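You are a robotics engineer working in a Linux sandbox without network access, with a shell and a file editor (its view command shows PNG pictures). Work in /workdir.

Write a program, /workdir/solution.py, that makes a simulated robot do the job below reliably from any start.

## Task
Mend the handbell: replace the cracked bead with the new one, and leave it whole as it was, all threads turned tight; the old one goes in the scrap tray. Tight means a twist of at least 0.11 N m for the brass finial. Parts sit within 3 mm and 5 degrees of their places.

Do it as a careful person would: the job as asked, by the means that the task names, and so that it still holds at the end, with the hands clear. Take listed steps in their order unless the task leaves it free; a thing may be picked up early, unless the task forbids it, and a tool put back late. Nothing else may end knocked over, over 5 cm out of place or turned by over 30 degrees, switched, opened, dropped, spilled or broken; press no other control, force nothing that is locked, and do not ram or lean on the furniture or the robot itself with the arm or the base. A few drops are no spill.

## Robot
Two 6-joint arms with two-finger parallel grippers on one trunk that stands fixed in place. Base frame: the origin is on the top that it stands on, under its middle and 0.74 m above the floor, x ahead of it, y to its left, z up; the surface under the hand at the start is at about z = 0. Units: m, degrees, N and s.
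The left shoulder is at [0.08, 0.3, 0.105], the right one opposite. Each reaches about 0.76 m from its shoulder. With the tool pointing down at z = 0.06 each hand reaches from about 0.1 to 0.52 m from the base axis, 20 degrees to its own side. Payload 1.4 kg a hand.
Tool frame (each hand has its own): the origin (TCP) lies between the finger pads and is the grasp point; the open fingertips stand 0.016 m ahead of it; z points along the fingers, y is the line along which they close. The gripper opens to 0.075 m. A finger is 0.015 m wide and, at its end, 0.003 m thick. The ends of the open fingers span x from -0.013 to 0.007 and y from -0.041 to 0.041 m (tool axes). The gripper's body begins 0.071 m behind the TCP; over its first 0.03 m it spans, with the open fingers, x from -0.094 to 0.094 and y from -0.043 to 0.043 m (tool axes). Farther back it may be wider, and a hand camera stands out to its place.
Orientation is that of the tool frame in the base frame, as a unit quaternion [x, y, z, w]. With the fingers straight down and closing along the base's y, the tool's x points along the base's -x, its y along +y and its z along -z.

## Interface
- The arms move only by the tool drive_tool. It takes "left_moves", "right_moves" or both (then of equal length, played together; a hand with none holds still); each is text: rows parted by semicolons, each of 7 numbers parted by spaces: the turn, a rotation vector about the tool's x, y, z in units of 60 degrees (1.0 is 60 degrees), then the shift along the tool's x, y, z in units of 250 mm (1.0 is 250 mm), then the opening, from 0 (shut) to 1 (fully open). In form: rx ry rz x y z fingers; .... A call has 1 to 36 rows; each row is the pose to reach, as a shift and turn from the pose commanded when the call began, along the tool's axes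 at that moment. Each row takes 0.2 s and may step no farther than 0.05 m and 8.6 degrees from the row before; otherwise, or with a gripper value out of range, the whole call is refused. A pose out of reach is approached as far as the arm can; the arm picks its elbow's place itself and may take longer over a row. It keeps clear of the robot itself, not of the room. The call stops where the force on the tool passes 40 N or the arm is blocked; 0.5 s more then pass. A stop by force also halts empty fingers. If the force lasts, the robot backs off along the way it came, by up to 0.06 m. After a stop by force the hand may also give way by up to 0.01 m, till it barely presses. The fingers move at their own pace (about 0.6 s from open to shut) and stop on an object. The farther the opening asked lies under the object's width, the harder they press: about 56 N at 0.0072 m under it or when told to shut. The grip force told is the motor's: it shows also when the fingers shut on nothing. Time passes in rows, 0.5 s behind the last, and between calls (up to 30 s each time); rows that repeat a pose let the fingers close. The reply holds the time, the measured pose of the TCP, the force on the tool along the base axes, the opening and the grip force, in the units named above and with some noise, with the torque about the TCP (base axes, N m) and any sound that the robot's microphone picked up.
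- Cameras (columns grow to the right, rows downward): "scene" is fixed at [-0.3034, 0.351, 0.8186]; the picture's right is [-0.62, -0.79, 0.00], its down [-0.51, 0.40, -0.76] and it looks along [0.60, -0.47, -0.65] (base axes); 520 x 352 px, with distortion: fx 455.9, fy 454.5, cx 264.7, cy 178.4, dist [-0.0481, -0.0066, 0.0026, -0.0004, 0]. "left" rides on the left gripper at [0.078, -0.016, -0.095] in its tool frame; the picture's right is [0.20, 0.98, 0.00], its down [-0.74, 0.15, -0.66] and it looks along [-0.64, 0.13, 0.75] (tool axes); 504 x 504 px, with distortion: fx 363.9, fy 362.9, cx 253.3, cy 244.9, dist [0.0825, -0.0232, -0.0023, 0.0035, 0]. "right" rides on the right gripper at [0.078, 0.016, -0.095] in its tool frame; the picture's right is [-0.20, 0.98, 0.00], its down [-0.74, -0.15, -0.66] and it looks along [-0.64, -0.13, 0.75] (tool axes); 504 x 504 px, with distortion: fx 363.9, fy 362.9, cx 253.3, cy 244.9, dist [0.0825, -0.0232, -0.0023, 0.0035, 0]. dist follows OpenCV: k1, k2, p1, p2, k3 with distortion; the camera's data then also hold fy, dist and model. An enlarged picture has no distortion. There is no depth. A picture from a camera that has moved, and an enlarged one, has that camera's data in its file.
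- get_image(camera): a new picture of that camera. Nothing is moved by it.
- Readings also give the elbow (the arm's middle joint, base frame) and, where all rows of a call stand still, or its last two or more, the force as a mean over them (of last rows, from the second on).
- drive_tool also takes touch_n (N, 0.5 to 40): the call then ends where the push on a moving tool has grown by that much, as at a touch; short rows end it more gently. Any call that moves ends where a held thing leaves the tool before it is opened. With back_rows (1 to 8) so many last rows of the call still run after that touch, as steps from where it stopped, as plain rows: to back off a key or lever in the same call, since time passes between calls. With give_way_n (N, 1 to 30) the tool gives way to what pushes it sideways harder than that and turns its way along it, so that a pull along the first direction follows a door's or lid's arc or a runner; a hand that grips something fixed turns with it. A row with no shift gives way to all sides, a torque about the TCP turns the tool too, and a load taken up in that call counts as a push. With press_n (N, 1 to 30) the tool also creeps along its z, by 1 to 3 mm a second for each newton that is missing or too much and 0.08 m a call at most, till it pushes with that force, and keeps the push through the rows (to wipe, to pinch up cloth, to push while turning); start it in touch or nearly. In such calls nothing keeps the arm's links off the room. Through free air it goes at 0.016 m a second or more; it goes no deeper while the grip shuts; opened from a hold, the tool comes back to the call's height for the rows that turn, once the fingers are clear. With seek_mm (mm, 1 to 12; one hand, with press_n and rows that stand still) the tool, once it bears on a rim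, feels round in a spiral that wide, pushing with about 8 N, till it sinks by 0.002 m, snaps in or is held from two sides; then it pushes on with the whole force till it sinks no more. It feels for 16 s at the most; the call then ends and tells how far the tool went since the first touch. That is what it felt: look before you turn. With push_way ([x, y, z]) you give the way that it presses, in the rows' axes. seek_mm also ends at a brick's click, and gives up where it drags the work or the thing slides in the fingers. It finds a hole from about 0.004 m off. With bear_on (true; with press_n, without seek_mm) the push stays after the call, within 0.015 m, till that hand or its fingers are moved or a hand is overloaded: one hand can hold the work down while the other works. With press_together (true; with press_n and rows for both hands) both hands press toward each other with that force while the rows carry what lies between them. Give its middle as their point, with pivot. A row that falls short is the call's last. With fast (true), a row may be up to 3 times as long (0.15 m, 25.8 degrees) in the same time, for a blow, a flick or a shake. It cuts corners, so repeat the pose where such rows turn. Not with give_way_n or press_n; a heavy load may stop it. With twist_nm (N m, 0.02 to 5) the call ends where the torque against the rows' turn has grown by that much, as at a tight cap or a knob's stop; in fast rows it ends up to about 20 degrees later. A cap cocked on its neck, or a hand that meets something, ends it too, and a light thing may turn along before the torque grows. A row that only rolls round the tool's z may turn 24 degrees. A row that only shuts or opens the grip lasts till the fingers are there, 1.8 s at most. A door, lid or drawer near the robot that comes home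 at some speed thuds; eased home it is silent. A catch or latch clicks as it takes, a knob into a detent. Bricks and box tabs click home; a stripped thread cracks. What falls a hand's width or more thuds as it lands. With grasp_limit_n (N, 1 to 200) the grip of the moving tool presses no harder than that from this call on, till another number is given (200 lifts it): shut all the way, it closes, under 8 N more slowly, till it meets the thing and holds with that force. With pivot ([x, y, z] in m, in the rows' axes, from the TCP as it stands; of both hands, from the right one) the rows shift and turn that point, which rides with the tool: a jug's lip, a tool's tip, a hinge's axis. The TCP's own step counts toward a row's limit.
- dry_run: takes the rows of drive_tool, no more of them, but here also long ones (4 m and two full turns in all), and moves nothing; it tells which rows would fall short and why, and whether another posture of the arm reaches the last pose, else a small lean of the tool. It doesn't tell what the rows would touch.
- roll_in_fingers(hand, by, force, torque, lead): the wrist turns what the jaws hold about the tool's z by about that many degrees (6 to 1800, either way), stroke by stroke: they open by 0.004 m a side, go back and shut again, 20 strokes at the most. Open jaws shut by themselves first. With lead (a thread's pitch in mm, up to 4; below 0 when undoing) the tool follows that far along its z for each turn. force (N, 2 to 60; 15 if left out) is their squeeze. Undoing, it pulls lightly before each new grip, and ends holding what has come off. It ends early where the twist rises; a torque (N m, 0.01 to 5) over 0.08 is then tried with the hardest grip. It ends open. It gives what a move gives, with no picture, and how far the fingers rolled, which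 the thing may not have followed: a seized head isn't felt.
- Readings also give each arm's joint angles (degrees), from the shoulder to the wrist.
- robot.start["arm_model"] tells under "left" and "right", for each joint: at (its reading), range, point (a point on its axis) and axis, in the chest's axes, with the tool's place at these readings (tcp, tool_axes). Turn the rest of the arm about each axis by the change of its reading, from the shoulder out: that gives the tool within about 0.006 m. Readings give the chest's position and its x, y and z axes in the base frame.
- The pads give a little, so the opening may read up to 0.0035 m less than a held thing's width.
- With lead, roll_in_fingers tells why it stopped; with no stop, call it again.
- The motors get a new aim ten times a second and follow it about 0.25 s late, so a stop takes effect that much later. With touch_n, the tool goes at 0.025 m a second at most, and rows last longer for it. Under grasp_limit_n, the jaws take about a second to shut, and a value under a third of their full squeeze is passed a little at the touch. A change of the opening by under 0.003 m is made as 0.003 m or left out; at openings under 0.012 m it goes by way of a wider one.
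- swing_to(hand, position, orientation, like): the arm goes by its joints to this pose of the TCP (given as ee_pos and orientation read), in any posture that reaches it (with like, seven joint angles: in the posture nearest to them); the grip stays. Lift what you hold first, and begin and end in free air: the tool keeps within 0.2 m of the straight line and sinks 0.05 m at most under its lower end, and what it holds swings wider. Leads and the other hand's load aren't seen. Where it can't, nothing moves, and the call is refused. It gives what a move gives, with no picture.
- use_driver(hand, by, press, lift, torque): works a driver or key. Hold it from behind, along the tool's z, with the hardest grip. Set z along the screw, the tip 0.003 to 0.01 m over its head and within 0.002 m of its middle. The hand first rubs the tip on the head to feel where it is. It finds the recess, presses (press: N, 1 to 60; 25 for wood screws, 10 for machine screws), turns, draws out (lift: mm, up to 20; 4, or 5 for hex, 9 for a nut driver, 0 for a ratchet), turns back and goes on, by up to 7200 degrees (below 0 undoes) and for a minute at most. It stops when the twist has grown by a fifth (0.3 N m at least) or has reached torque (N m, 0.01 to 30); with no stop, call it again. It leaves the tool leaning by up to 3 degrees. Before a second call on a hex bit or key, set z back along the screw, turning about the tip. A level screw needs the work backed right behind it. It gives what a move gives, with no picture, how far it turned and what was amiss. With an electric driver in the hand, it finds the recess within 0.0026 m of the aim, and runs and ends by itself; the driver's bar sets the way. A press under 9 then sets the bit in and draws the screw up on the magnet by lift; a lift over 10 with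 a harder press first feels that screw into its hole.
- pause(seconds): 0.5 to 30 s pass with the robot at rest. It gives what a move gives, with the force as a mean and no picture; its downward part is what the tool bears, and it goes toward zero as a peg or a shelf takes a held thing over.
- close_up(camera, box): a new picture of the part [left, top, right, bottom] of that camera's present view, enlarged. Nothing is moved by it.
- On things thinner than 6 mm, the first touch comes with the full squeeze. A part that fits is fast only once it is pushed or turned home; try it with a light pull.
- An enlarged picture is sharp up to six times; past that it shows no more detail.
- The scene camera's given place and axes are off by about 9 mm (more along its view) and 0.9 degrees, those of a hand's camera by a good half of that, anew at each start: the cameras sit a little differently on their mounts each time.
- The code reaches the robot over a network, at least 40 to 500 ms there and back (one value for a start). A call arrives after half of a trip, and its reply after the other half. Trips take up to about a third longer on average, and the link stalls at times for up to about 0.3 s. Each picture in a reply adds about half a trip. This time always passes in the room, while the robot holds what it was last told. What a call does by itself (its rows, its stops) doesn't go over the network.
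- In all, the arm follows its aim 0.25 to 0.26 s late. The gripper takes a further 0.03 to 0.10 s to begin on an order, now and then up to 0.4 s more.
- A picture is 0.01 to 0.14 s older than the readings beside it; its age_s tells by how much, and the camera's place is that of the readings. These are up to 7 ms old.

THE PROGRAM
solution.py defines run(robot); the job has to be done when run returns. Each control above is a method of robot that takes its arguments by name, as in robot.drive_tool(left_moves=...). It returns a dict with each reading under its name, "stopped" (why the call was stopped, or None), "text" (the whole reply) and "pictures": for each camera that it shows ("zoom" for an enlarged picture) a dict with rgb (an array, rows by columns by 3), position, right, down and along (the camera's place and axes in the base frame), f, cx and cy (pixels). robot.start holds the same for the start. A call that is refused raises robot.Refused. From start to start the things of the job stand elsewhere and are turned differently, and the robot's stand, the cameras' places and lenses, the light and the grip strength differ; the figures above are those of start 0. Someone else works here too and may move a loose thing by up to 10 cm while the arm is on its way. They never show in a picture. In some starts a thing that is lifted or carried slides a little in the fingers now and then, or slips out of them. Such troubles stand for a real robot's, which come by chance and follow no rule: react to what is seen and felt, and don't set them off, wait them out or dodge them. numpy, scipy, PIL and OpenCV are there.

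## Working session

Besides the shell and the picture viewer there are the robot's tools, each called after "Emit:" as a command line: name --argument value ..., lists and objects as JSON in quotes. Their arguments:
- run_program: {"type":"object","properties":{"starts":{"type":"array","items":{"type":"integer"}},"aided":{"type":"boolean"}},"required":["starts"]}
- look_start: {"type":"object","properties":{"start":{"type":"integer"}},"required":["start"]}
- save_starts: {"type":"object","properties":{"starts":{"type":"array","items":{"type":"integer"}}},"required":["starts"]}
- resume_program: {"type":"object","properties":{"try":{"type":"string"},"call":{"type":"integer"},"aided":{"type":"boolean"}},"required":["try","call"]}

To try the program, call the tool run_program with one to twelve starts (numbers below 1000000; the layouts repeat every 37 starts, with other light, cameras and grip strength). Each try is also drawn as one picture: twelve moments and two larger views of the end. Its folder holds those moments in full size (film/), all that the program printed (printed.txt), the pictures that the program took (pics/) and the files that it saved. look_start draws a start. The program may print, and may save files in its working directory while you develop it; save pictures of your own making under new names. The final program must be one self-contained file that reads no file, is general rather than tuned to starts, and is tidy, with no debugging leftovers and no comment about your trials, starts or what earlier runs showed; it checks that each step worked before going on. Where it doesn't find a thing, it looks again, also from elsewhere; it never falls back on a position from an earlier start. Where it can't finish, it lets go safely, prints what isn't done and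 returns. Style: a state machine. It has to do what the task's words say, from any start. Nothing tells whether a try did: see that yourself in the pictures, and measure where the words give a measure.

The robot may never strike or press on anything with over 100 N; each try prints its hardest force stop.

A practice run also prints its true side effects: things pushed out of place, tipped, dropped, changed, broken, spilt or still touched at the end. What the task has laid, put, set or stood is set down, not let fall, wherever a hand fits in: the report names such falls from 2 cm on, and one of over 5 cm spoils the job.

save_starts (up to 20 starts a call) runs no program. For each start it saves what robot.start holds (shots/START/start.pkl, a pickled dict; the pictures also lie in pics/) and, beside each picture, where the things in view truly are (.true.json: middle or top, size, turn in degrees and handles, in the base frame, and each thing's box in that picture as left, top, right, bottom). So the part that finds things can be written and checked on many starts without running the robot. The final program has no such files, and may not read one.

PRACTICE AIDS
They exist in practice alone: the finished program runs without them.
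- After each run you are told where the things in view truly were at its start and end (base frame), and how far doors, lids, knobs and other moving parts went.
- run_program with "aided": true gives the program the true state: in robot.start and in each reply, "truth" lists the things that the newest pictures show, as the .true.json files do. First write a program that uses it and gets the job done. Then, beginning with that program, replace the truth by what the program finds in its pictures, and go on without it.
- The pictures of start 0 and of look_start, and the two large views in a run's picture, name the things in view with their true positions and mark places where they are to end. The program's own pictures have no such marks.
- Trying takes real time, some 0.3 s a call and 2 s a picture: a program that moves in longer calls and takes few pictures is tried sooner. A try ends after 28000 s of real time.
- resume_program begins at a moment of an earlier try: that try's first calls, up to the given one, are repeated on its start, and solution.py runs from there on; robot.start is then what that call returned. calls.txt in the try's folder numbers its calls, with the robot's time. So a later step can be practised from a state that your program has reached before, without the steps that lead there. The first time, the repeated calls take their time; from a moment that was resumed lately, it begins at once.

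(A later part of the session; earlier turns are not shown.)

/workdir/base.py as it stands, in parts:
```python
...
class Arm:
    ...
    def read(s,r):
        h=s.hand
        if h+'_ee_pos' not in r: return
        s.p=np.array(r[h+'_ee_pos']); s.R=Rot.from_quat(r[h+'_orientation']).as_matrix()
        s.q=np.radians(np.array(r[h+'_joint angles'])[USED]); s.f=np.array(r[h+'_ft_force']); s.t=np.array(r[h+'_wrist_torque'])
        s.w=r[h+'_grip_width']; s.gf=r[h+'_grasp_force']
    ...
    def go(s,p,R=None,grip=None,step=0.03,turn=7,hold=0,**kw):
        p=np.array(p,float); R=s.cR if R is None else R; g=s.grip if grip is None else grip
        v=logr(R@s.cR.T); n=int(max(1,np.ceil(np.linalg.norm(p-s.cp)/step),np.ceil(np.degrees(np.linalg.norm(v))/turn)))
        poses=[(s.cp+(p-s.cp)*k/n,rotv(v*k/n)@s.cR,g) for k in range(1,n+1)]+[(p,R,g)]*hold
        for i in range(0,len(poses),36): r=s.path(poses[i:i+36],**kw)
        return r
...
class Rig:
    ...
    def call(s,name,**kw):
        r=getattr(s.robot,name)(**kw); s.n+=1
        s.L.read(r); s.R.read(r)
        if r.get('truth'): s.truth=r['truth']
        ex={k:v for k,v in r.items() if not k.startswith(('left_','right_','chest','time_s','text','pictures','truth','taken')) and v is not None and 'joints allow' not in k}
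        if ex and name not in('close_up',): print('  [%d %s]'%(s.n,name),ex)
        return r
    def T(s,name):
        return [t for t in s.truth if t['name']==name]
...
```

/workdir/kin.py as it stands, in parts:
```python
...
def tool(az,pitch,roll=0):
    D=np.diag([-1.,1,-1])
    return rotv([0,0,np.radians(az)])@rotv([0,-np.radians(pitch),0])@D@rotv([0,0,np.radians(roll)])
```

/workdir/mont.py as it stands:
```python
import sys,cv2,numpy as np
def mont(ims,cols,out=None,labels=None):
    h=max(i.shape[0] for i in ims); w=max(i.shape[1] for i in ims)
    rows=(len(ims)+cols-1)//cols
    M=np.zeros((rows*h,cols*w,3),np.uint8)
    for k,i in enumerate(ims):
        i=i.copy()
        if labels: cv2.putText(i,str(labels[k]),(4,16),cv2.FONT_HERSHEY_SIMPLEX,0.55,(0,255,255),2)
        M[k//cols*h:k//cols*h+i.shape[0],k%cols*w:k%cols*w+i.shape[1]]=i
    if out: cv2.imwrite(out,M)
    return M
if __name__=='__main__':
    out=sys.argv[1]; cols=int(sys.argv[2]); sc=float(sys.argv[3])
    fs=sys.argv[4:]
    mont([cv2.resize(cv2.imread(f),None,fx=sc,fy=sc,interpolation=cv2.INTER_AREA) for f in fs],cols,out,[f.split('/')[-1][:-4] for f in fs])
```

View /workdir/v/a.png

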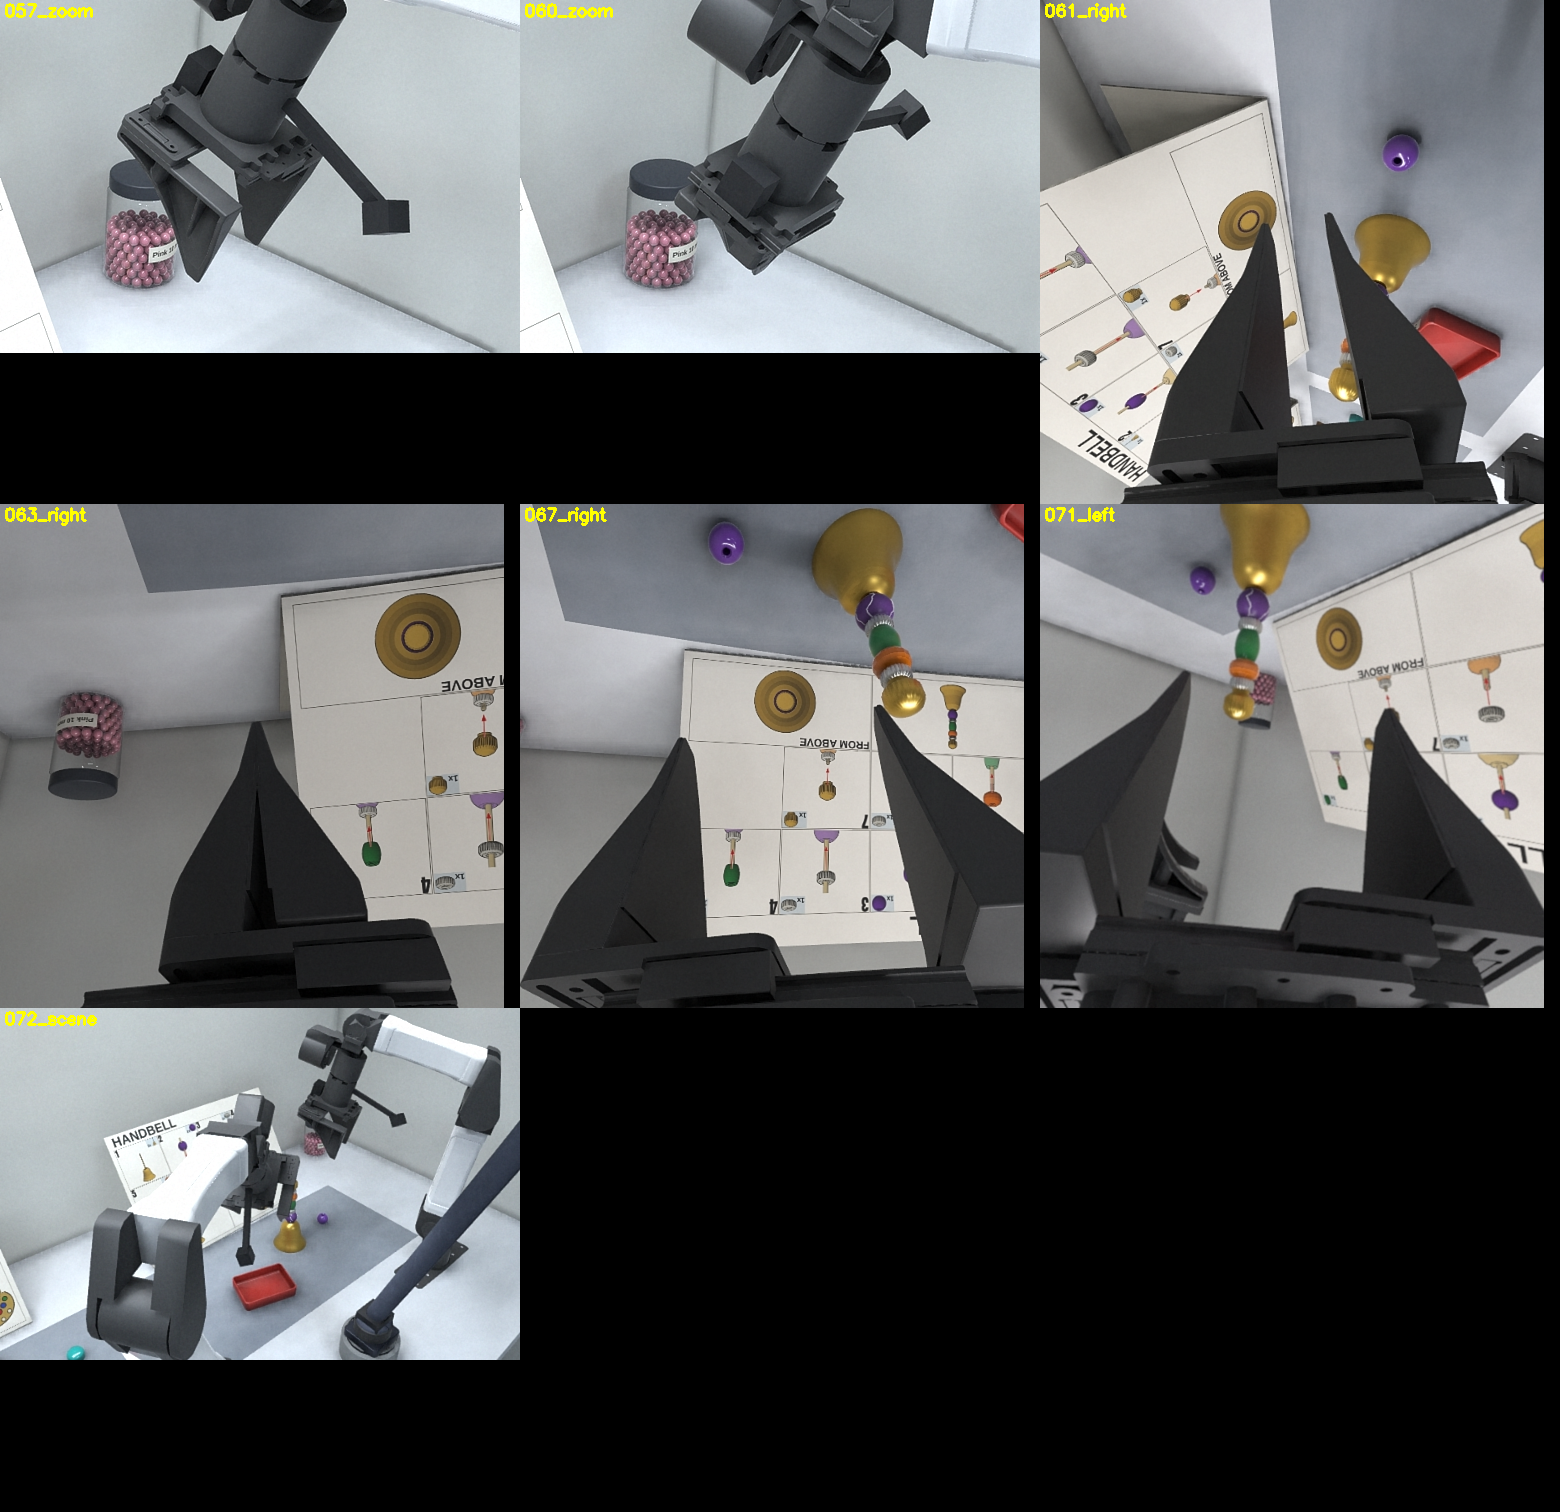

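```bash
cd /workdir; cat >> base.py <<'E'
CAM={'right':(np.array([0.078,0.016,-0.095]),np.array([[-0.2,0.98,0],[-0.74,-0.15,-0.66],[-0.64,-0.13,0.75]])),'left':(np.array([0.078,-0.016,-0.095]),np.array([[0.2,0.98,0],[-0.74,0.15,-0.66],[-0.64,0.13,0.75]]))}
def zoom_at(g,A,X,size,tag=''):
    c,M=CAM[A.hand]; d=M@(A.R.T@(np.array(X)-A.p)-c); p=g.robot.start['pictures'][A.hand]
    u=np.array([p['cx'],p['cy']])+p['f']*d[:2]/d[2]; h=max(42,min(252,p['f']*size/d[2]/2))
    u=np.clip(u,h,504-h)
    r=g.call('close_up',camera=A.hand,box=[int(u[0]-h),int(u[1]-h),int(u[0]+h),int(u[1]+h)])
    g.log.append(dict(tag=tag,hand=A.hand,pic=r['pictures']['zoom'],p=A.p,R=A.R,q=A.q,w=A.w,truth=g.truth)); return r
def full(g,A,tag=''):
    r=g.call('get_image',camera=A.hand)
    g.log.append(dict(tag=tag,hand=A.hand,pic=r['pictures'][A.hand],p=A.p,R=A.R,q=A.q,w=A.w,truth=g.truth)); return r
def dump(g): pickle.dump(g.log,open('log.pkl','wb'))
def azim(A,X):
    d=np.array(X)[:2]-A.kin.pt[0,:2]; return np.degrees(np.arctan2(d[1],d[0])),np.r_[d/np.linalg.norm(d),0]
E
cat > e2.py <<'E'
def run(robot):
    g=Rig(robot); A=g.R; B=g.L
    b=np.array(g.T('brass bell')[0]['centre'])*[1,1,0]; nb=np.array(g.T('new bead')[0]['centre'])
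    az,e=azim(B,b); Z=np.array([0,0,1.])
    B.go([0.33,0.28,0.17],tool(-5,25)); B.go(b-0.15*e+0.12*Z,tool(az,60),hold=3)
    for k in range(4):
        g.call('pause',seconds=0.5); print(B.p,B.q)
    full(g,B,'side'); zoom_at(g,B,b+0.085*Z,0.2,'side')
    for z in (0.03,0.09,0.14): zoom_at(g,B,b+z*Z,0.09,'side%g'%z)
    zoom_at(g,B,nb,0.05,'new')
    B.go(b-0.15*e+0.18*Z,tool(az,45),hold=3); full(g,B)
    B.go(b-0.07*e+0.2*Z,tool(az,30),hold=3); full(g,B)
    B.go(b-0.07*e+0.09*Z,tool(az,45),hold=3); full(g,B)
    B.go(b-0.2*e+0.15*Z,tool(az,45),hold=3); full(g,B)
    az,e=azim(A,b)
    A.go([0.3,-0.3,0.2],tool(0,20))
    for pitch,back,z in [(30,0.06,0.22),(30,0,0.22),(15,0,0.21),(30,0.0,0.26),(45,0.06,0.2),(30,0.05,0.15),(30,0.05,0.09),(10,0.06,0.17),(0,0.06,0.16)]:
        A.go(b-back*e+z*Z,tool(az,pitch),hold=3); full(g,A)
    dump(g)
E
cat kin.py base.py e2.py > solution.py
```

```text
(no output)
```

Emit:
run_program --starts '[1,11,34]' --aided true

```text
start 1: the program ran to its end; ended at 53 s after 39 calls; force stops 0; side effects: none; picture: runs/007_start1/film.png
truly, at the start (base frame, m): brass bell middle [0.26, -0.14, 0.077], turned -117.0 degrees; new bead middle [0.211, -0.167, 0.012], turned -90.0 degrees; silver fluted bead middle [0.26, -0.14, 0.091], turned -117.0 degrees; green barrel bead middle [0.26, -0.14, 0.108], turned -117.0 degrees; orange faceted bead middle [0.26, -0.14, 0.128], turned -117.0 degrees; brass finial middle [0.26, -0.14, 0.158], turned -117.0 degrees; cracked bead middle [0.26, -0.14, 0.074], turned -117.0 degrees; scrap top [0.36, 0.048, 0.004], turned 126.0 degrees; teal stone middle [0.37, 0.445, 0.009], turned -90.0 degrees; pink bead stock jar middle [0.63, -0.41, 0.054], turned -81.0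 degrees; scrap tray middle [0.36, 0.048, 0.012], turned 126.0 degrees; leaflet middle [0.548, -0.033, 0.133], turned -90.0 degrees; leaflet middle [0.594, 0.69, 0.133], turned -90.0 degrees
truly, at the end (base frame, m): brass bell middle [0.26, -0.14, 0.077], turned -117.0 degrees; new bead middle [0.211, -0.167, 0.012], turned -90.0 degrees; silver fluted bead middle [0.26, -0.14, 0.091], turned -117.0 degrees; green barrel bead middle [0.26, -0.14, 0.108], turned -117.0 degrees; orange faceted bead middle [0.26, -0.14, 0.128], turned -117.0 degrees; silver fluted bead middle [0.26, -0.14, 0.141], turned -117.0 degrees; brass finial middle [0.26, -0.14, 0.158], turned -117.0 degrees; cracked bead middle [0.26, -0.14, 0.074], turned -117.0 degrees; scrap top [0.36, 0.048, 0.004], turned 126.0 degrees; scrap tray middle [0.36, 0.048, 0.012], turned 126.0 degrees; leaflet middle [0.548, -0.033, 0.133], turned -90.0 degrees
[ 0.1945 -0.0044  0.1204] [ 1.1554 -0.4573  2.5168  0.0419  1.5778  0.014 ]
[ 0.1945 -0.0043  0.1203] [ 1.1554 -0.4573  2.5168  0.0419  1.5778  0.014 ]
[ 0.1945 -0.0043  0.1202] [ 1.1554 -0.4573  2.5168  0.0419  1.5778  0.014 ]
[ 0.1944 -0.0042  0.1201] [ 1.1554 -0.4573  2.5168  0.0419  1.5778  0.014 ]

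start 11: the program ran to its end; ended at 43 s after 39 calls; force stops 0; side effects: none; picture: runs/007_start11/film.png
truly, at the start (base frame, m): brass bell middle [0.309, -0.102, 0.077], turned -76.0 degrees; new bead middle [0.312, -0.213, 0.012], turned -53.0 degrees; silver fluted bead middle [0.309, -0.102, 0.091], turned -76.0 degrees; green barrel bead middle [0.309, -0.102, 0.108], turned -76.0 degrees; orange faceted bead middle [0.309, -0.102, 0.128], turned -76.0 degrees; silver fluted bead middle [0.309, -0.102, 0.141], turned -76.0 degrees; brass finial middle [0.309, -0.102, 0.158], turned -76.0 degrees; cracked bead middle [0.309, -0.102, 0.074], turned -76.0 degrees; scrap top [0.231, 0.042, 0.004], turned 74.0 degrees; teal stone middle [0.32, 0.395, 0.009], turned -90.0 degrees; pink bead stock jar middle [0.58, -0.46, 0.054], turned -81.0 degrees; leaflet middle [0.516, -0.027, 0.133], turned -87.0 degrees; scrap tray middle [0.231, 0.042, 0.012], turned 74.0 degrees; leaflet middle [0.544, 0.64, 0.133], turned -90.0 degrees
truly, at the end (base frame, m): brass bell middle [0.309, -0.102, 0.077], turned -76.0 degrees; new bead middle [0.312, -0.213, 0.012], turned -53.0 degrees; silver fluted bead middle [0.309, -0.102, 0.091], turned -76.0 degrees; green barrel bead middle [0.309, -0.102, 0.108], turned -76.0 degrees; orange faceted bead middle [0.309, -0.102, 0.128], turned -76.0 degrees; silver fluted bead middle [0.309, -0.102, 0.141], turned -76.0 degrees; brass finial middle [0.309, -0.102, 0.158], turned -76.0 degrees; cracked bead middle [0.309, -0.102, 0.074], turned -76.0 degrees; scrap top [0.231, 0.042, 0.004], turned 74.0 degrees; scrap tray middle [0.231, 0.042, 0.012], turned 74.0 degrees; leaflet middle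 [0.516, -0.027, 0.133], turned -87.0 degrees
[0.2264 0.0271 0.1177] [ 1.021  -0.5201  2.5587  0.0628  1.5691  0.0087]
[0.2264 0.0272 0.1176] [ 1.021  -0.5201  2.5587  0.0611  1.5691  0.0087]
[0.2264 0.0272 0.1175] [ 1.021  -0.5201  2.5587  0.0611  1.5691  0.0087]
[0.2264 0.0273 0.1174] [ 1.021  -0.5201  2.5587  0.0611  1.5691  0.0087]

start 34: the program ran to its end; ended at 43 s after 39 calls; force stops 0; side effects: none; picture: runs/007_start34/film.png
truly, at the start (base frame, m): brass bell middle [0.309, -0.148, 0.077], turned -47.0 degrees; new bead middle [0.399, -0.174, 0.012], turned -72.0 degrees; silver fluted bead middle [0.309, -0.148, 0.091], turned -47.0 degrees; green barrel bead middle [0.309, -0.148, 0.108], turned -47.0 degrees; orange faceted bead middle [0.309, -0.148, 0.128], turned -47.0 degrees; silver fluted bead middle [0.309, -0.148, 0.141], turned -47.0 degrees; brass finial middle [0.309, -0.148, 0.158], turned -47.0 degrees; cracked bead middle [0.309, -0.148, 0.074], turned -47.0 degrees; scrap top [0.42, 0.008, 0.004], turned -19.0 degrees; teal stone middle [0.42, 0.395, 0.009], turned -90.0 degrees; white stone middle [0.355, 0.395, 0.007], turned -90.0 degrees; blue stone middle [0.42, 0.455, 0.008], turned -90.0 degrees; leaflet middle [0.623, -0.148, 0.133], turned -84.0 degrees; scrap tray middle [0.42, 0.008, 0.012], turned -19.0 degrees; pink bead stock jar middle [0.68, -0.46, 0.054], turned -81.0 degrees; leaflet middle [0.644, 0.64, 0.133], turned -90.0 degrees
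truly, at the end (base frame, m): brass bell middle [0.309, -0.148, 0.077], turned -47.0 degrees; new bead middle [0.399, -0.174, 0.012], turned -72.0 degrees; silver fluted bead middle [0.309, -0.148, 0.091], turned -47.0 degrees; green barrel bead middle [0.309, -0.148, 0.108], turned -47.0 degrees; orange faceted bead middle [0.309, -0.148, 0.128], turned -47.0 degrees; silver fluted bead middle [0.309, -0.148, 0.141], turned -47.0 degrees; brass finial middle [0.309, -0.148, 0.158], turned -47.0 degrees; cracked bead middle [0.309, -0.148, 0.074], turned -47.0 degrees; scrap top [0.42, 0.008, 0.004], turned -19.0 degrees; scrap tray middle [0.42, 0.008, 0.012], turned -19.0 degrees; leaflet middle [0.623, -0.148, 0.133], turned -84.0 degrees
[ 0.2368 -0.0147  0.1202] [ 1.0559 -0.3229  2.433  -0.0017  1.5656  0.0087]
[ 0.2368 -0.0147  0.1203] [ 1.0559 -0.3229  2.433  -0.0017  1.5656  0.0087]
[ 0.2368 -0.0148  0.1204] [ 1.0559 -0.3229  2.433  -0.0017  1.5656  0.0087]
[ 0.2368 -0.0148  0.1204] [ 1.0559 -0.3229  2.433  -0.0017  1.5656  0.0087]
```

```bash
cd /workdir; ls runs; d=$(ls -d runs/*start1 | tail -1); ls $d; python mont.py v/a.png 4 0.8 $(ls $d/pics/*.png | grep -v /000)
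```

```text
002_start1
004_start11
005_start3
006_start11
007_start1
007_start11
007_start34
calls.txt
film
film.png
log.pkl
pics
printed.txt
solution.py
```

View /workdir/v/a.png

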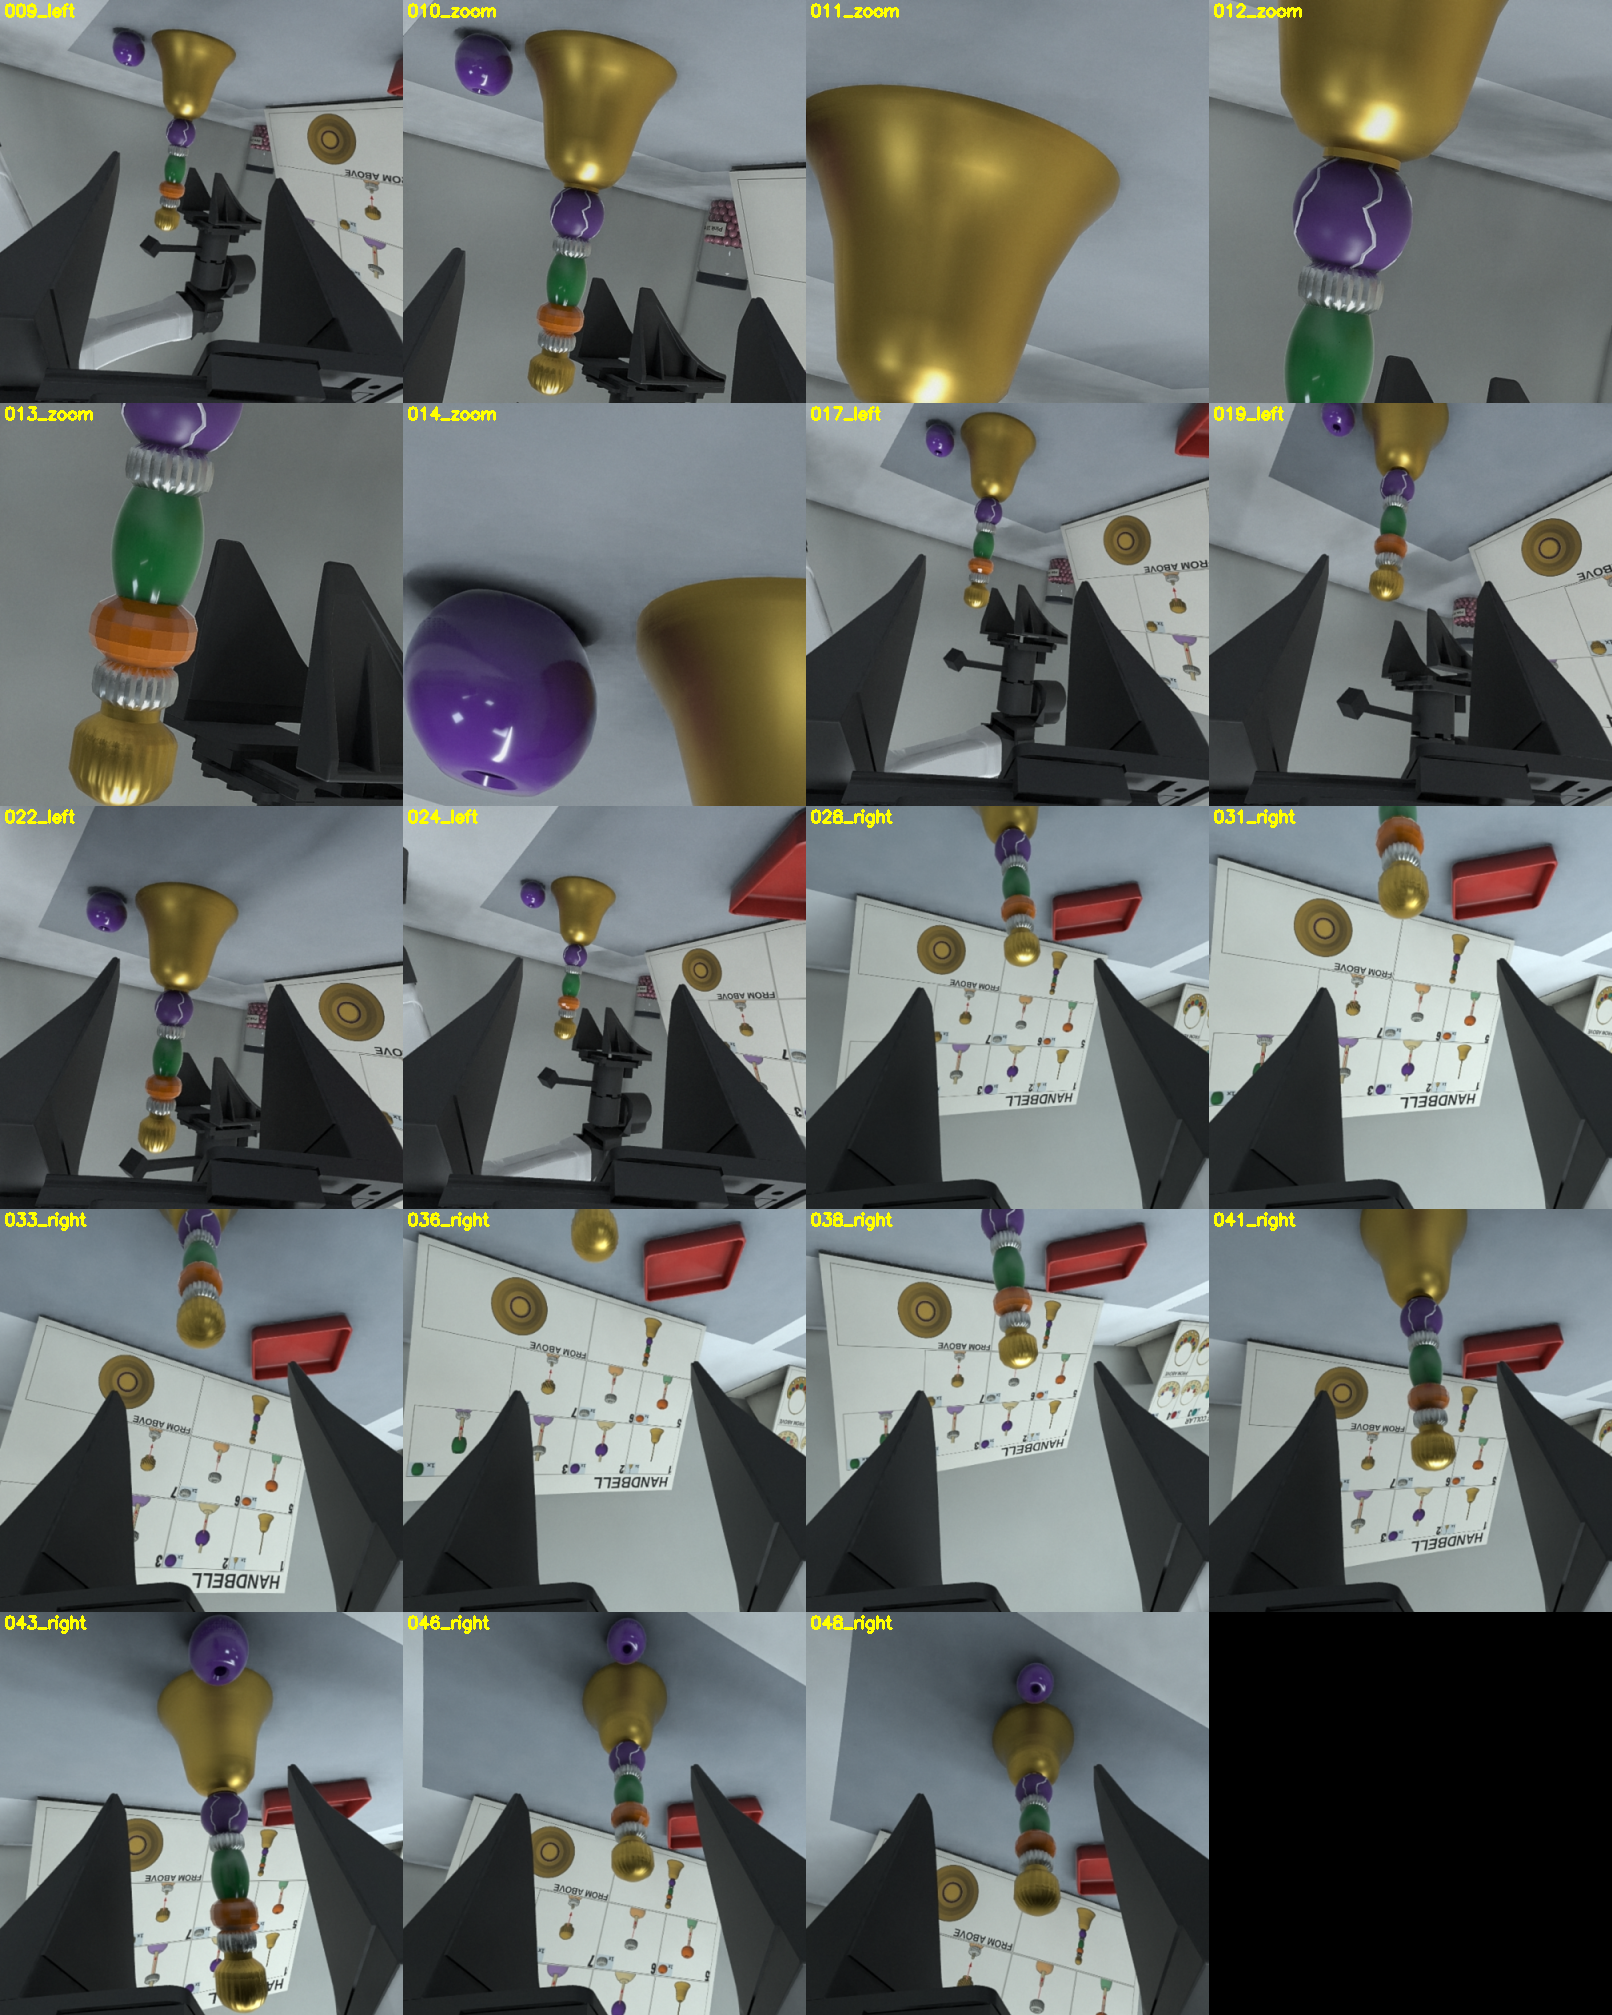

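```bash
cd /workdir; cat > rect.py <<'E'
import pickle,numpy as np,cv2
from mont import mont
def rectify(p,b,axis=np.array([0,0,1.]),z0=-0.02,z1=0.19,hw=0.05,res=0.0002,grid=True):
    v=b-p['position']; u=np.cross(v,axis); u/=np.linalg.norm(u)
    zz,xx=np.meshgrid(np.arange(z1,z0,-res),np.arange(-hw,hw,res),indexing='ij')
    X=b+zz[...,None]*axis+xx[...,None]*u-p['position']
    d=X@p['along']; mx=p['cx']+p['f']*(X@p['right'])/d; my=p['cy']+p['f']*(X@p['down'])/d
    im=cv2.remap(np.ascontiguousarray(p['rgb'][...,::-1]),mx.astype('f4'),my.astype('f4'),cv2.INTER_CUBIC)
    if grid:
        for z in np.arange(np.ceil(z0*100)/100,z1,0.01):
            y=int(round((z1-z)/res)); cv2.line(im,(0,y),(12,y),(0,255,255),1); cv2.putText(im,'%d'%round(z*1000),(14,y+4),0,0.4,(0,255,255))
        x=int(hw/res); im[::4,x]=(0,0,255)
    return im
if __name__=='__main__':
    ims=[]
    for s in (1,11,34):
        L=pickle.load(open(f'runs/007_start{s}/log.pkl','rb'))
        b=np.array([t for t in L[0]['truth'] if t['name']=='brass bell'][0]['centre'])*[1,1,0]
        ims.append(rectify(L[1]['pic'],b)); print(L[1]['pic']['position'],b)
    mont(ims,3,'v/a.png')
E
python rect.py
```

```text
[0.1293 0.0995 0.1008] [ 0.26 -0.14  0.  ]
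[0.1486 0.1221 0.0986] [ 0.309 -0.102  0.   ]
[0.1625 0.0829 0.1021] [ 0.309 -0.148  0.   ]
```

View /workdir/v/a.png

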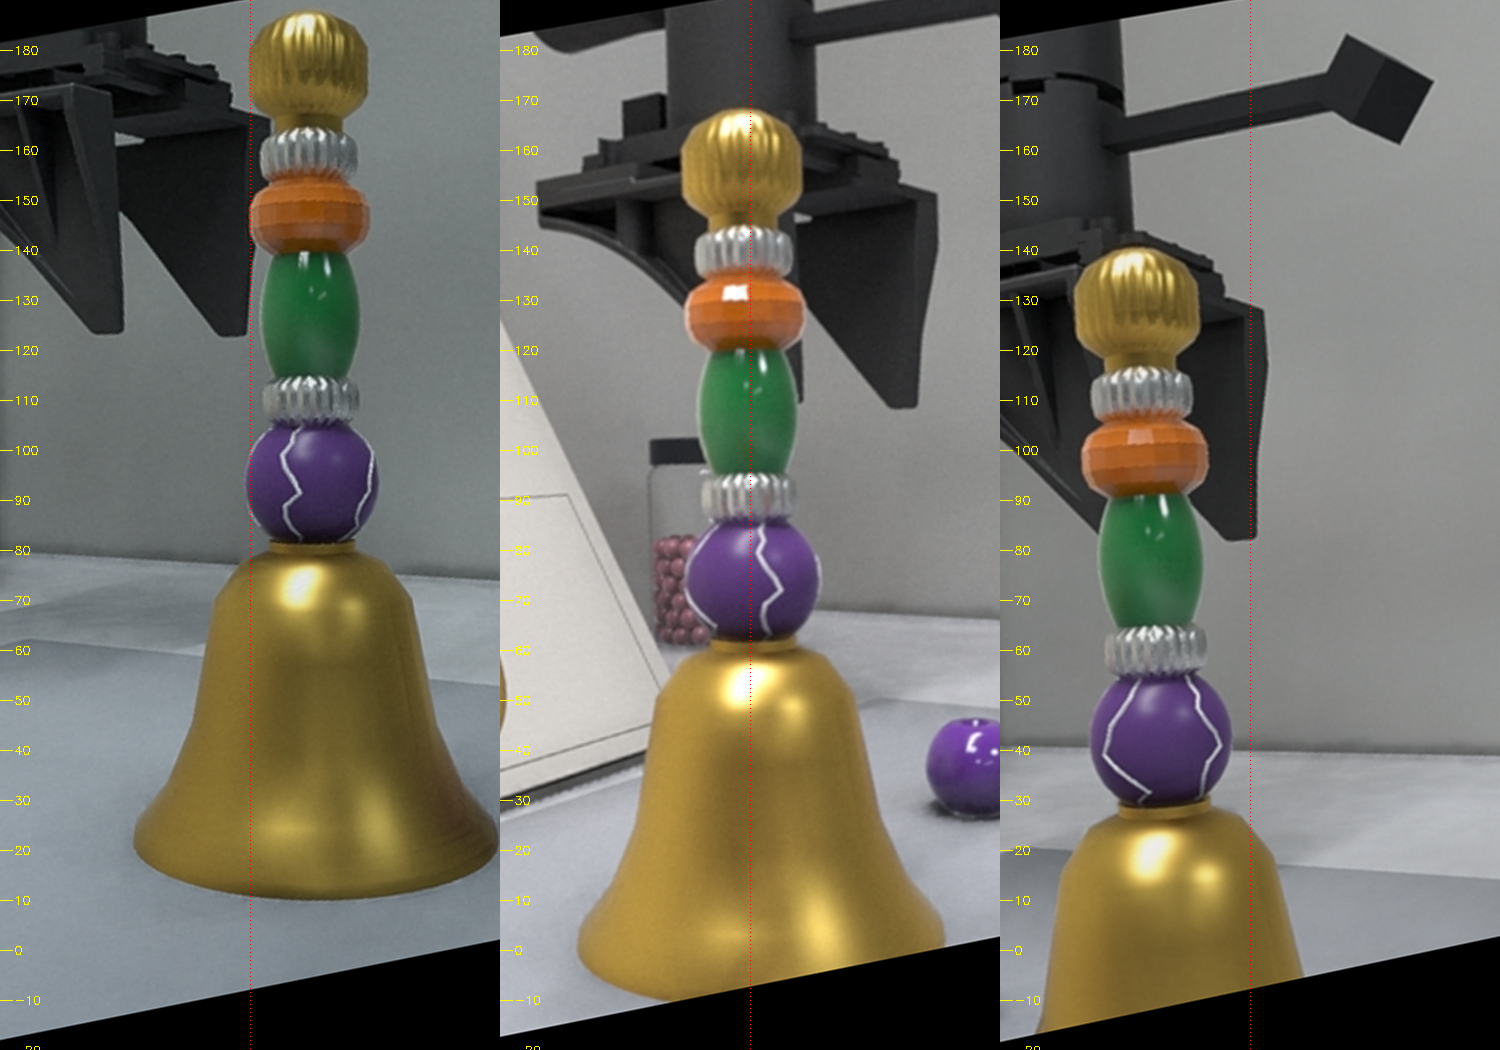

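```bash
cd /workdir; cat > vis0.py <<'E'
import cv2
from scipy.optimize import least_squares
Z=np.array([0,0,1.])
def unit(v): return np.asarray(v,float)/np.linalg.norm(v)
class View:
    def __init__(s,pic):
        rgb=np.ascontiguousarray(pic['rgb']); s.f,s.c=pic['f'],np.array([pic['cx'],pic['cy']],float)
        if 'dist' in pic:
            K=np.array([[s.f,0,s.c[0]],[0,pic['fy'],s.c[1]],[0,0,1]]); K2=K.copy(); K2[1,1]=s.f
            mx,my=cv2.initUndistortRectifyMap(K,np.array(pic['dist'],float),None,K2,rgb.shape[1::-1],cv2.CV_32FC1)
            rgb=cv2.remap(rgb,mx,my,cv2.INTER_CUBIC)
        s.raw=rgb; s.pos=np.array(pic['position']); s.R=Rot.from_matrix(np.array([pic['right'],pic['down'],pic['along']]).T).as_matrix()
        im=rgb.astype('f4')+1; lum=im.mean(2); sat=(im.max(2)-im.min(2))/im.max(2)
        grey=im[(sat<0.25)&(lum>50)&(lum<245)]
        if len(grey)>500: m=np.median(grey/grey.mean(1,keepdims=True),0); im=im/m.astype('f4')
        s.im=im; s.h,s.w=lum.shape; s.maps={}
    def px(s,X):
        d=(X-s.pos)@s.R; return s.c+s.f*d[...,:2]/d[...,2:]
    def ray(s,u): 
        d=np.concatenate([(np.asarray(u)-s.c)/s.f,np.ones(np.shape(u)[:-1]+(1,))],-1)@s.R.T
        return d/np.linalg.norm(d,axis=-1,keepdims=True)
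    def colour(s,name):
        if name not in s.maps:
            hsv=cv2.cvtColor(cv2.GaussianBlur(s.im,(0,0),0.7),cv2.COLOR_RGB2HSV); h,tol,sat=HUES[name]
            dh=np.abs((hsv[...,0]-h+180)%360-180)
            s.maps[name]=(np.clip((tol-dh)/4+0.5,0,1)*np.clip((hsv[...,1]-sat)/0.16+0.5,0,1)*np.clip((hsv[...,2]-15)/10,0,1)).astype('f4')
        return s.maps[name]
HUES={'gold':(43,12,0.36),'orange':(21,12,0.45),'green':(135,35,0.3),'purple':(272,28,0.25),'red':(0,11,0.4)}
def frame(a):
    u=unit(np.cross(a,[0.3,1,0.01] if abs(a[1])<0.8 else [1,0,0.])); return np.array([u,np.cross(a,u),a]).T
def contour(prof,t,a,C,step):
    """outline points, tangents and outward normals of a turned shape"""
    d=C-t; zc=d@a; e1=d-zc*a; rc=np.linalg.norm(e1); e1=e1/rc; e2=np.cross(a,e1)
    seg=np.diff(prof,axis=0); ln=np.linalg.norm(seg,axis=1); nr,nz=seg[:,1]/ln,-seg[:,0]/ln
    with np.errstate(all='ignore'): cs=(prof[:-1,0]*nr-nz*(zc-prof[:-1,1]))/(nr*rc+1e-12)
    out=[]
    for k in range(len(seg)):
        if abs(cs[k])<1:
            n=int(ln[k]/step+0.7); w=(np.arange(n)+.5)/max(n,1)
            for sg in (1,-1):
                ph=sg*np.arccos(cs[k])
                out+=[(*(prof[k]+x*seg[k]),ph,seg[k,0],0,seg[k,1],nr[k],nz[k]) for x in w]
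        if k and seg[k-1,0]*seg[k,1]-seg[k-1,1]*seg[k,0]>0:
            lo,hi=np.sort(np.arccos(np.clip(cs[k-1:k+1],-1,1))); n=int((hi-lo)*prof[k,0]/step+0.6)
            for x in (np.arange(n)+.5)/max(n,1):
                for sg in (1,-1): out.append((*prof[k],sg*(lo+x*(hi-lo)),0,1,0,nr[k]+nr[k-1],nz[k]+nz[k-1]))
    o=np.array(out); er=np.cos(o[:,2:3])*e1+np.sin(o[:,2:3])*e2; et=np.cross(a,er)
    X=t+o[:,0:1]*er+o[:,1:2]*a; T=o[:,3:4]*er+o[:,4:5]*et+o[:,5:6]*a; N=o[:,6:7]*er+o[:,7:8]*a
    M=np.cross(T,X-C); M/=np.linalg.norm(M,axis=1)[:,None]; M*=np.sign((M*N).sum(1))[:,None]
    return X,M,o[:,:2]
def silhouette(v,prof,t,a,mask=None):
    mask=np.zeros((v.h,v.w),'u1') if mask is None else mask
    F=frame(a); ph=np.linspace(0,2*np.pi,40,endpoint=False); ring=np.outer(np.cos(ph),F[:,0])+np.outer(np.sin(ph),F[:,1])
    U=np.clip(v.px(t+prof[:,0,None,None]*ring+prof[:,1,None,None]*a),-5000,5000)
    for k in range(len(prof)-1):
        cv2.fillConvexPoly(mask,cv2.convexHull(np.round(U[k:k+2].reshape(-1,2)*8).astype('i4')),1,shift=3)
    return mask
def samp(im,U): return cv2.remap(im,U[...,0].astype('f4'),U[...,1].astype('f4'),cv2.INTER_LINEAR,borderMode=cv2.BORDER_REPLICATE)
def edges(v,parts,t,a,reach,step=0.0015):
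    mask=np.zeros((v.h,v.w),'u1')
    for prof,col in parts: silhouette(v,prof,t,a,mask)
    res=[]
    for i,(prof,col) in enumerate(parts):
        if col is None: continue
        X,M,rz=contour(prof,t,a,v.pos,step); U=v.px(X); n=v.px(X+1e-4*M)-U; n/=np.linalg.norm(n,axis=1)[:,None]
        ok=(samp(mask,U+2*n)==0)&(U>3).all(1)&(U<[v.w-4,v.h-4]).all(1)
        if not ok.any(): continue
        X,M,U,n,rz=X[ok],M[ok],U[ok],n[ok],rz[ok]
        s=np.arange(-reach-4,reach+4.01,0.5); P=U[:,None]+s[None,:,None]*n[:,None]
        p=samp(v.colour(col),P); cs=np.cumsum(p,1)
        sc=(2*cs[:,8:-8]-cs[:,:-16]-cs[:,16:])/8
        k=np.argmax(sc-0.15*(s[8:-8]/reach)**2,1); j=np.arange(len(k)); good=sc[j,k]>0.5; off=s[8:-8][k]+.25
        s2=np.arange(-3,3.01,0.5); c=samp(v.im,U[:,None]+(off[:,None]+s2)[...,None]*n[:,None])
        ci,co=c[:,:2].mean(1),c[:,-2:].mean(1); dc=ci-co; dc=dc-0.7*dc.mean(1,keepdims=True)
        w=((c-co[:,None])*dc[:,None]).sum(2)/(((ci-co)*dc).sum(1)[:,None]+1e-6)
        off=off+np.clip(w,0,1).sum(1)*0.5-3.25
        res.append((X[good],n[good],(U+off[:,None]*n)[good],np.full(good.sum(),i),rz[good],M[good]))
    return [np.concatenate(x) for x in zip(*res)]
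def fit(v,parts,t,a,reaches=(12,8,5,3,3),tilt=0.1,shift=0.03):
    t0,a0=t.copy(),a.copy()
    for reach in reaches:
        X,n,U,idx,rz,M=edges(v,parts,t,a,reach)
        if len(X)<8: return None
        F=frame(a); Y=X-t; x=np.zeros(5)
        def r(x): return ((v.px(t+x[:3]+Y+np.cross(F[:,:2]@x[3:],Y))-U)*n).sum(1)
        for it in range(6):
            e=r(x); J=np.array([(r(x+1e-5*d)-e)/1e-5 for d in np.eye(5)]).T
            w=1/(1+(e/(max(0.5,reach*0.5*0.6**it)))**2)**2*0.3
            pw=np.array([shift]*3+[tilt]*2)**-2.; pe=np.r_[t-t0,np.cross(a0,a)@F[:,:2]]+x
            H=J.T@(w[:,None]*J)+np.diag(pw); x-=np.linalg.solve(H,J.T@(w*e)+pw*pe)
        t=t+x[:3]; a=unit(a+np.cross(F[:,:2]@x[3:],a)); e=r(x)
    return dict(t=t,a=a,e=e,U=U,idx=idx,rz=rz,X=X,n=n,M=M,cov=np.linalg.inv(H),good=(np.abs(e)<1).sum())
def draw(v,parts,t,a,U=None,sc=1):
    im=cv2.resize(np.ascontiguousarray(v.raw[...,::-1]),None,fx=sc,fy=sc,interpolation=cv2.INTER_CUBIC)
    for prof,col in parts:
        for u in v.px(contour(prof,t,a,v.pos,0.001)[0]): cv2.circle(im,tuple(np.round((u+.5)*sc-.5).astype(int).tolist()),0,(255,255,0),-1)
    if U is not None:
        for u in U: cv2.circle(im,tuple(np.round((u+.5)*sc-.5).astype(int).tolist()),0,(0,0,255),-1)
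    return im
def P(pts,z=0): return (np.array(pts,float)+[0,z])/1000
def sym(half,h): return [(0,0)]+half+[(r,h-z) for r,z in half[::-1] if z<h/2-1e-6]+[(0,h)]
BELL=[(0,0),(36.5,0),(35.5,4.5),(30,13),(25,24),(21.5,38),(19.5,50),(15.5,56.5),(8.5,60),(8.5,62),(0,62)]
BALL=sym([(np.sqrt(13.3**2-z*z),12-z) for z in (12,10.5,8.5,6,3,0)],24)
SILVER=sym([(7,0),(9.8,2.5)],10)
GREEN=sym([(6.8,0),(8.6,4),(9.7,8),(10,12.5)],25)
ORANGE=sym([(7,0),(10.5,2.5),(12,5.5)],15)
FINIAL=[(0,0),(7,0),(7,3.5),(12,8),(12,17),(10,21),(5,23.5),(0,24)]
STACK=[(P(BELL),'gold'),(P(BALL,62),'purple'),(P(SILVER,86),None),(P(GREEN,96),'green'),(P(ORANGE,121),'orange'),(P(SILVER,136),None),(P(FINIAL,146),'gold')]
def blob(v,col):
    n,lab,st,cen=cv2.connectedComponentsWithStats((v.colour(col)>0.5).astype('u1'))
    return sorted([(st[i,4],cen[i]) for i in range(1,n)],key=lambda x:-x[0])
E
cat > t1.py <<'E'
from kin import *
exec(open('vis0.py').read())
import pickle
from mont import mont
from rect import rectify
np.set_printoptions(precision=4,suppress=True,linewidth=200)
ims=[]; R=[]
for s in (1,11,34):
    L=pickle.load(open(f'runs/007_start{s}/log.pkl','rb'))
    b=np.array([t for t in L[0]['truth'] if t['name']=='brass bell'][0]['centre'])*[1,1,0]
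    for k,l in enumerate(L):
        if k in (2,3,4,5): continue
        v=View(l['pic']); bl=blob(v,'green')
        if not bl or bl[0][0]<300: continue
        g=b+0.108*Z; t=v.pos+v.ray(bl[0][1])*np.linalg.norm(g-v.pos)-0.108*Z
        f=fit(v,STACK,t,Z,(20,15,12,8,5,3,3))
        print(s,k,l['hand'],((f['t']+0.1*f['a']-b-0.1*Z)*1000).round(1),np.degrees(f['a'][:2]).round(2),f['good'],len(f['e']),np.median(np.abs(f['e'])).round(2))
        R.append((s,k,f,v.f/np.linalg.norm(v.pos-f['X'],axis=1)))
        if k==1: 
            ims.append(rectify(l['pic'],f['t'],f['a']))
pickle.dump(R,open('v/R.pkl','wb'))
mont(ims,3,'v/a.png')
for i in (0,1,3,4,6):
    rz=np.concatenate([f['rz'][f['idx']==i] for s,k,f,m in R]); e=np.concatenate([(-f['e']/m*1000)[f['idx']==i] for s,k,f,m in R])
    zz=np.round(rz[:,1]*1000/2)*2
    print(i,' '.join('%d:%+.2f'%(z,np.median(e[zz==z])) for z in np.unique(zz)))
E
python t1.py
```

```text
Traceback (most recent call last):
  File "/workdir/t1.py", line 16, in <module>
    f=fit(v,STACK,t,Z,(20,15,12,8,5,3,3))
  File "<string>", line 82, in fit
  File "<string>", line 68, in edges
IndexError: boolean index did not match indexed array along axis 1; size of axis is 3 but size of corresponding boolean axis is 198
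```

```bash
cd /workdir; sed -i 's/def samp(im,U): return .*/def samp(im,U):\n    V=U.reshape(len(U),-1,2).astype("f4")\n    return cv2.remap(im,V,None,cv2.INTER_LINEAR,borderMode=cv2.BORDER_REPLICATE).reshape(U.shape[:-1]+im.shape[2:])/' vis0.py; python t1.py
```

```text
1 0 left [ -6.7 -13.9  19.1] [0.48 0.09] 314 343 0.26
1 1 left [ -6.8 -13.5  19.4] [0.38 0.33] 263 333 0.45
1 6 left [ -4.5 -18.8  15.6] [ 1.38 -0.35] 327 351 0.31
1 7 left [ -3.3 -18.8   8.8] [0.79 1.32] 197 297 0.5
1 8 left [ -2.9 -14.1  14.7] [1.17 0.54] 289 345 0.37
1 9 left [ -8.6 -18.2  17.2] [ 1.34 -0.13] 331 351 0.25
1 10 right [-6.2  5.9  3.7] [ 1.17 -1.56] 180 209 0.41
1 11 right [-4.8  4.8  2.3] [ 1.74 -1.39] 49 93 0.94
1 12 right [-2.9  5.6  2. ] [ 1.38 -1.84] 103 112 0.35
1 14 right [-6.1  3.8  1.2] [ 0.17 -1.74] 143 170 0.41
1 15 right [-6.1  2.7  3.9] [ 3.45 -0.08] 181 302 0.72
1 16 right [-4.   2.1  4.7] [ 3.22 -0.17] 223 324 0.61
1 17 right [-6.1  4.9  4.7] [ 2.19 -1.56] 222 321 0.63
1 18 right [-5.3  4.9  4.7] [ 2.39 -1.86] 178 294 0.74
11 0 left [ 4.8 -6.9 -0.3] [ 1.74 -0.32] 296 337 0.36
11 1 left [ 5.  -6.7 -0.1] [ 2.31 -0.81] 204 298 0.65
11 6 left [ 4.7 -8.5 -3.1] [ 2.39 -1.25] 295 325 0.37
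11 7 left [ 4.9 -7.8 -6.8] [0.71 0.67] 188 250 0.51
11 8 left [ 3.7 -6.8 -2.1] [ 1.68 -0.41] 274 349 0.52
11 9 left [ 4.2 -7.2 -2.8] [ 2.32 -1.15] 333 355 0.28
11 10 right [14.6 14.2  3.1] [-1.43 -0.3 ] 164 267 0.72
11 11 right [15.4 15.1  1.8] [-2.08 -0.82] 101 109 0.31
11 12 right [15.2 14.6 -3.4] [-1.56 -0.69] 121 144 0.27
11 13 right [106.5 -54.5 134.6] [-0.01  0.61] 14 19 0.58
11 14 right [12.8 13.5  7.4] [-1.73 -0.56] 183 216 0.3
11 15 right [10.8 13.2  2.9] [-0.58 -0.04] 218 344 0.66
11 16 right [11.3 15.   2.8] [1.22 1.47] 248 339 0.57
11 17 right [11.2 12.7 -2.2] [-0.65 -0.05] 241 326 0.6
11 18 right [ 9.7 12.3 -5.7] [-0.03 -0.3 ] 190 304 0.56
34 0 left [ 12.4  15.6 -29.7] [ 5.41 -1.88] 197 233 0.52
34 1 left [ 13.1  14.6 -29.5] [ 6.18 -3.23] 151 231 0.68
34 6 left [  7.9  24.2 -25.7] [ 4.29 -1.58] 212 229 0.4
34 7 left [  6.6  25.7 -15.2] [ 4.27 -2.74] 159 177 0.33
34 8 left [ 12.8  15.4 -17.9] [ 6.19 -3.63] 256 354 0.51
34 9 left [ 13.4  23.4 -30.7] [ 6.23 -4.35] 320 353 0.32
34 10 right [ 0.3 12.   5.2] [-2.57 -2.16] 171 203 0.46
34 11 right [-1.9 16.8  1.5] [-1.99 -1.86] 82 94 0.44
34 12 right [-1.5 15.4 -1.4] [-2.86 -1.1 ] 109 122 0.39
34 14 right [-3.2 12.5  7.9] [-2.27 -3.37] 153 182 0.38
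34 15 right [-5.1 11.1  4.9] [-0.42 -1.26] 181 324 0.91
34 16 right [-4.5 10.6  5. ] [1.24 0.18] 226 301 0.38
34 17 right [-4.4  9.4  2.8] [-2.32 -0.76] 188 297 0.53
34 18 right [-4.5  7.8  0.7] [-2.43  0.65] 180 282 0.52
0 0:+0.07 2:+0.80 4:-0.10 6:-0.51 8:-0.58 10:-0.56 12:-0.35 14:-0.45 16:-0.41 18:-0.32 20:-0.21 22:-0.12 24:-0.02 26:+0.01 28:+0.13 30:+0.27 32:+0.35 34:+0.52 36:+0.65 38:+0.77 40:+0.75 42:+0.76 44:+0.71 46:+0.71 48:+0.65 50:+0.38 52:+0.23 54:+0.06 56:-0.03 58:+0.08 60:+0.24 62:-0.50
1 64:+0.42 66:+0.34 68:+0.25 70:+0.20 72:+0.30 74:+0.16 76:+0.10 78:+0.07 80:+0.12 82:+0.11 84:+0.13
3 96:+0.25 98:+0.11 100:-0.04 102:-0.11 104:-0.18 106:-0.21 108:-0.26 110:-0.31 112:-0.41 114:-0.37 116:-0.22 118:-0.22 120:-0.36
4 122:-0.39 124:-0.12 126:-0.24 128:-0.14 130:-0.03 132:+0.09 134:-0.16 136:-0.21
6 146:-0.01 148:+0.41 150:+0.73 152:+0.82 154:+0.09 156:+0.15 158:+0.15 160:+0.20 162:+0.19 164:+0.01 166:-0.13 168:-0.13 170:+0.11
```

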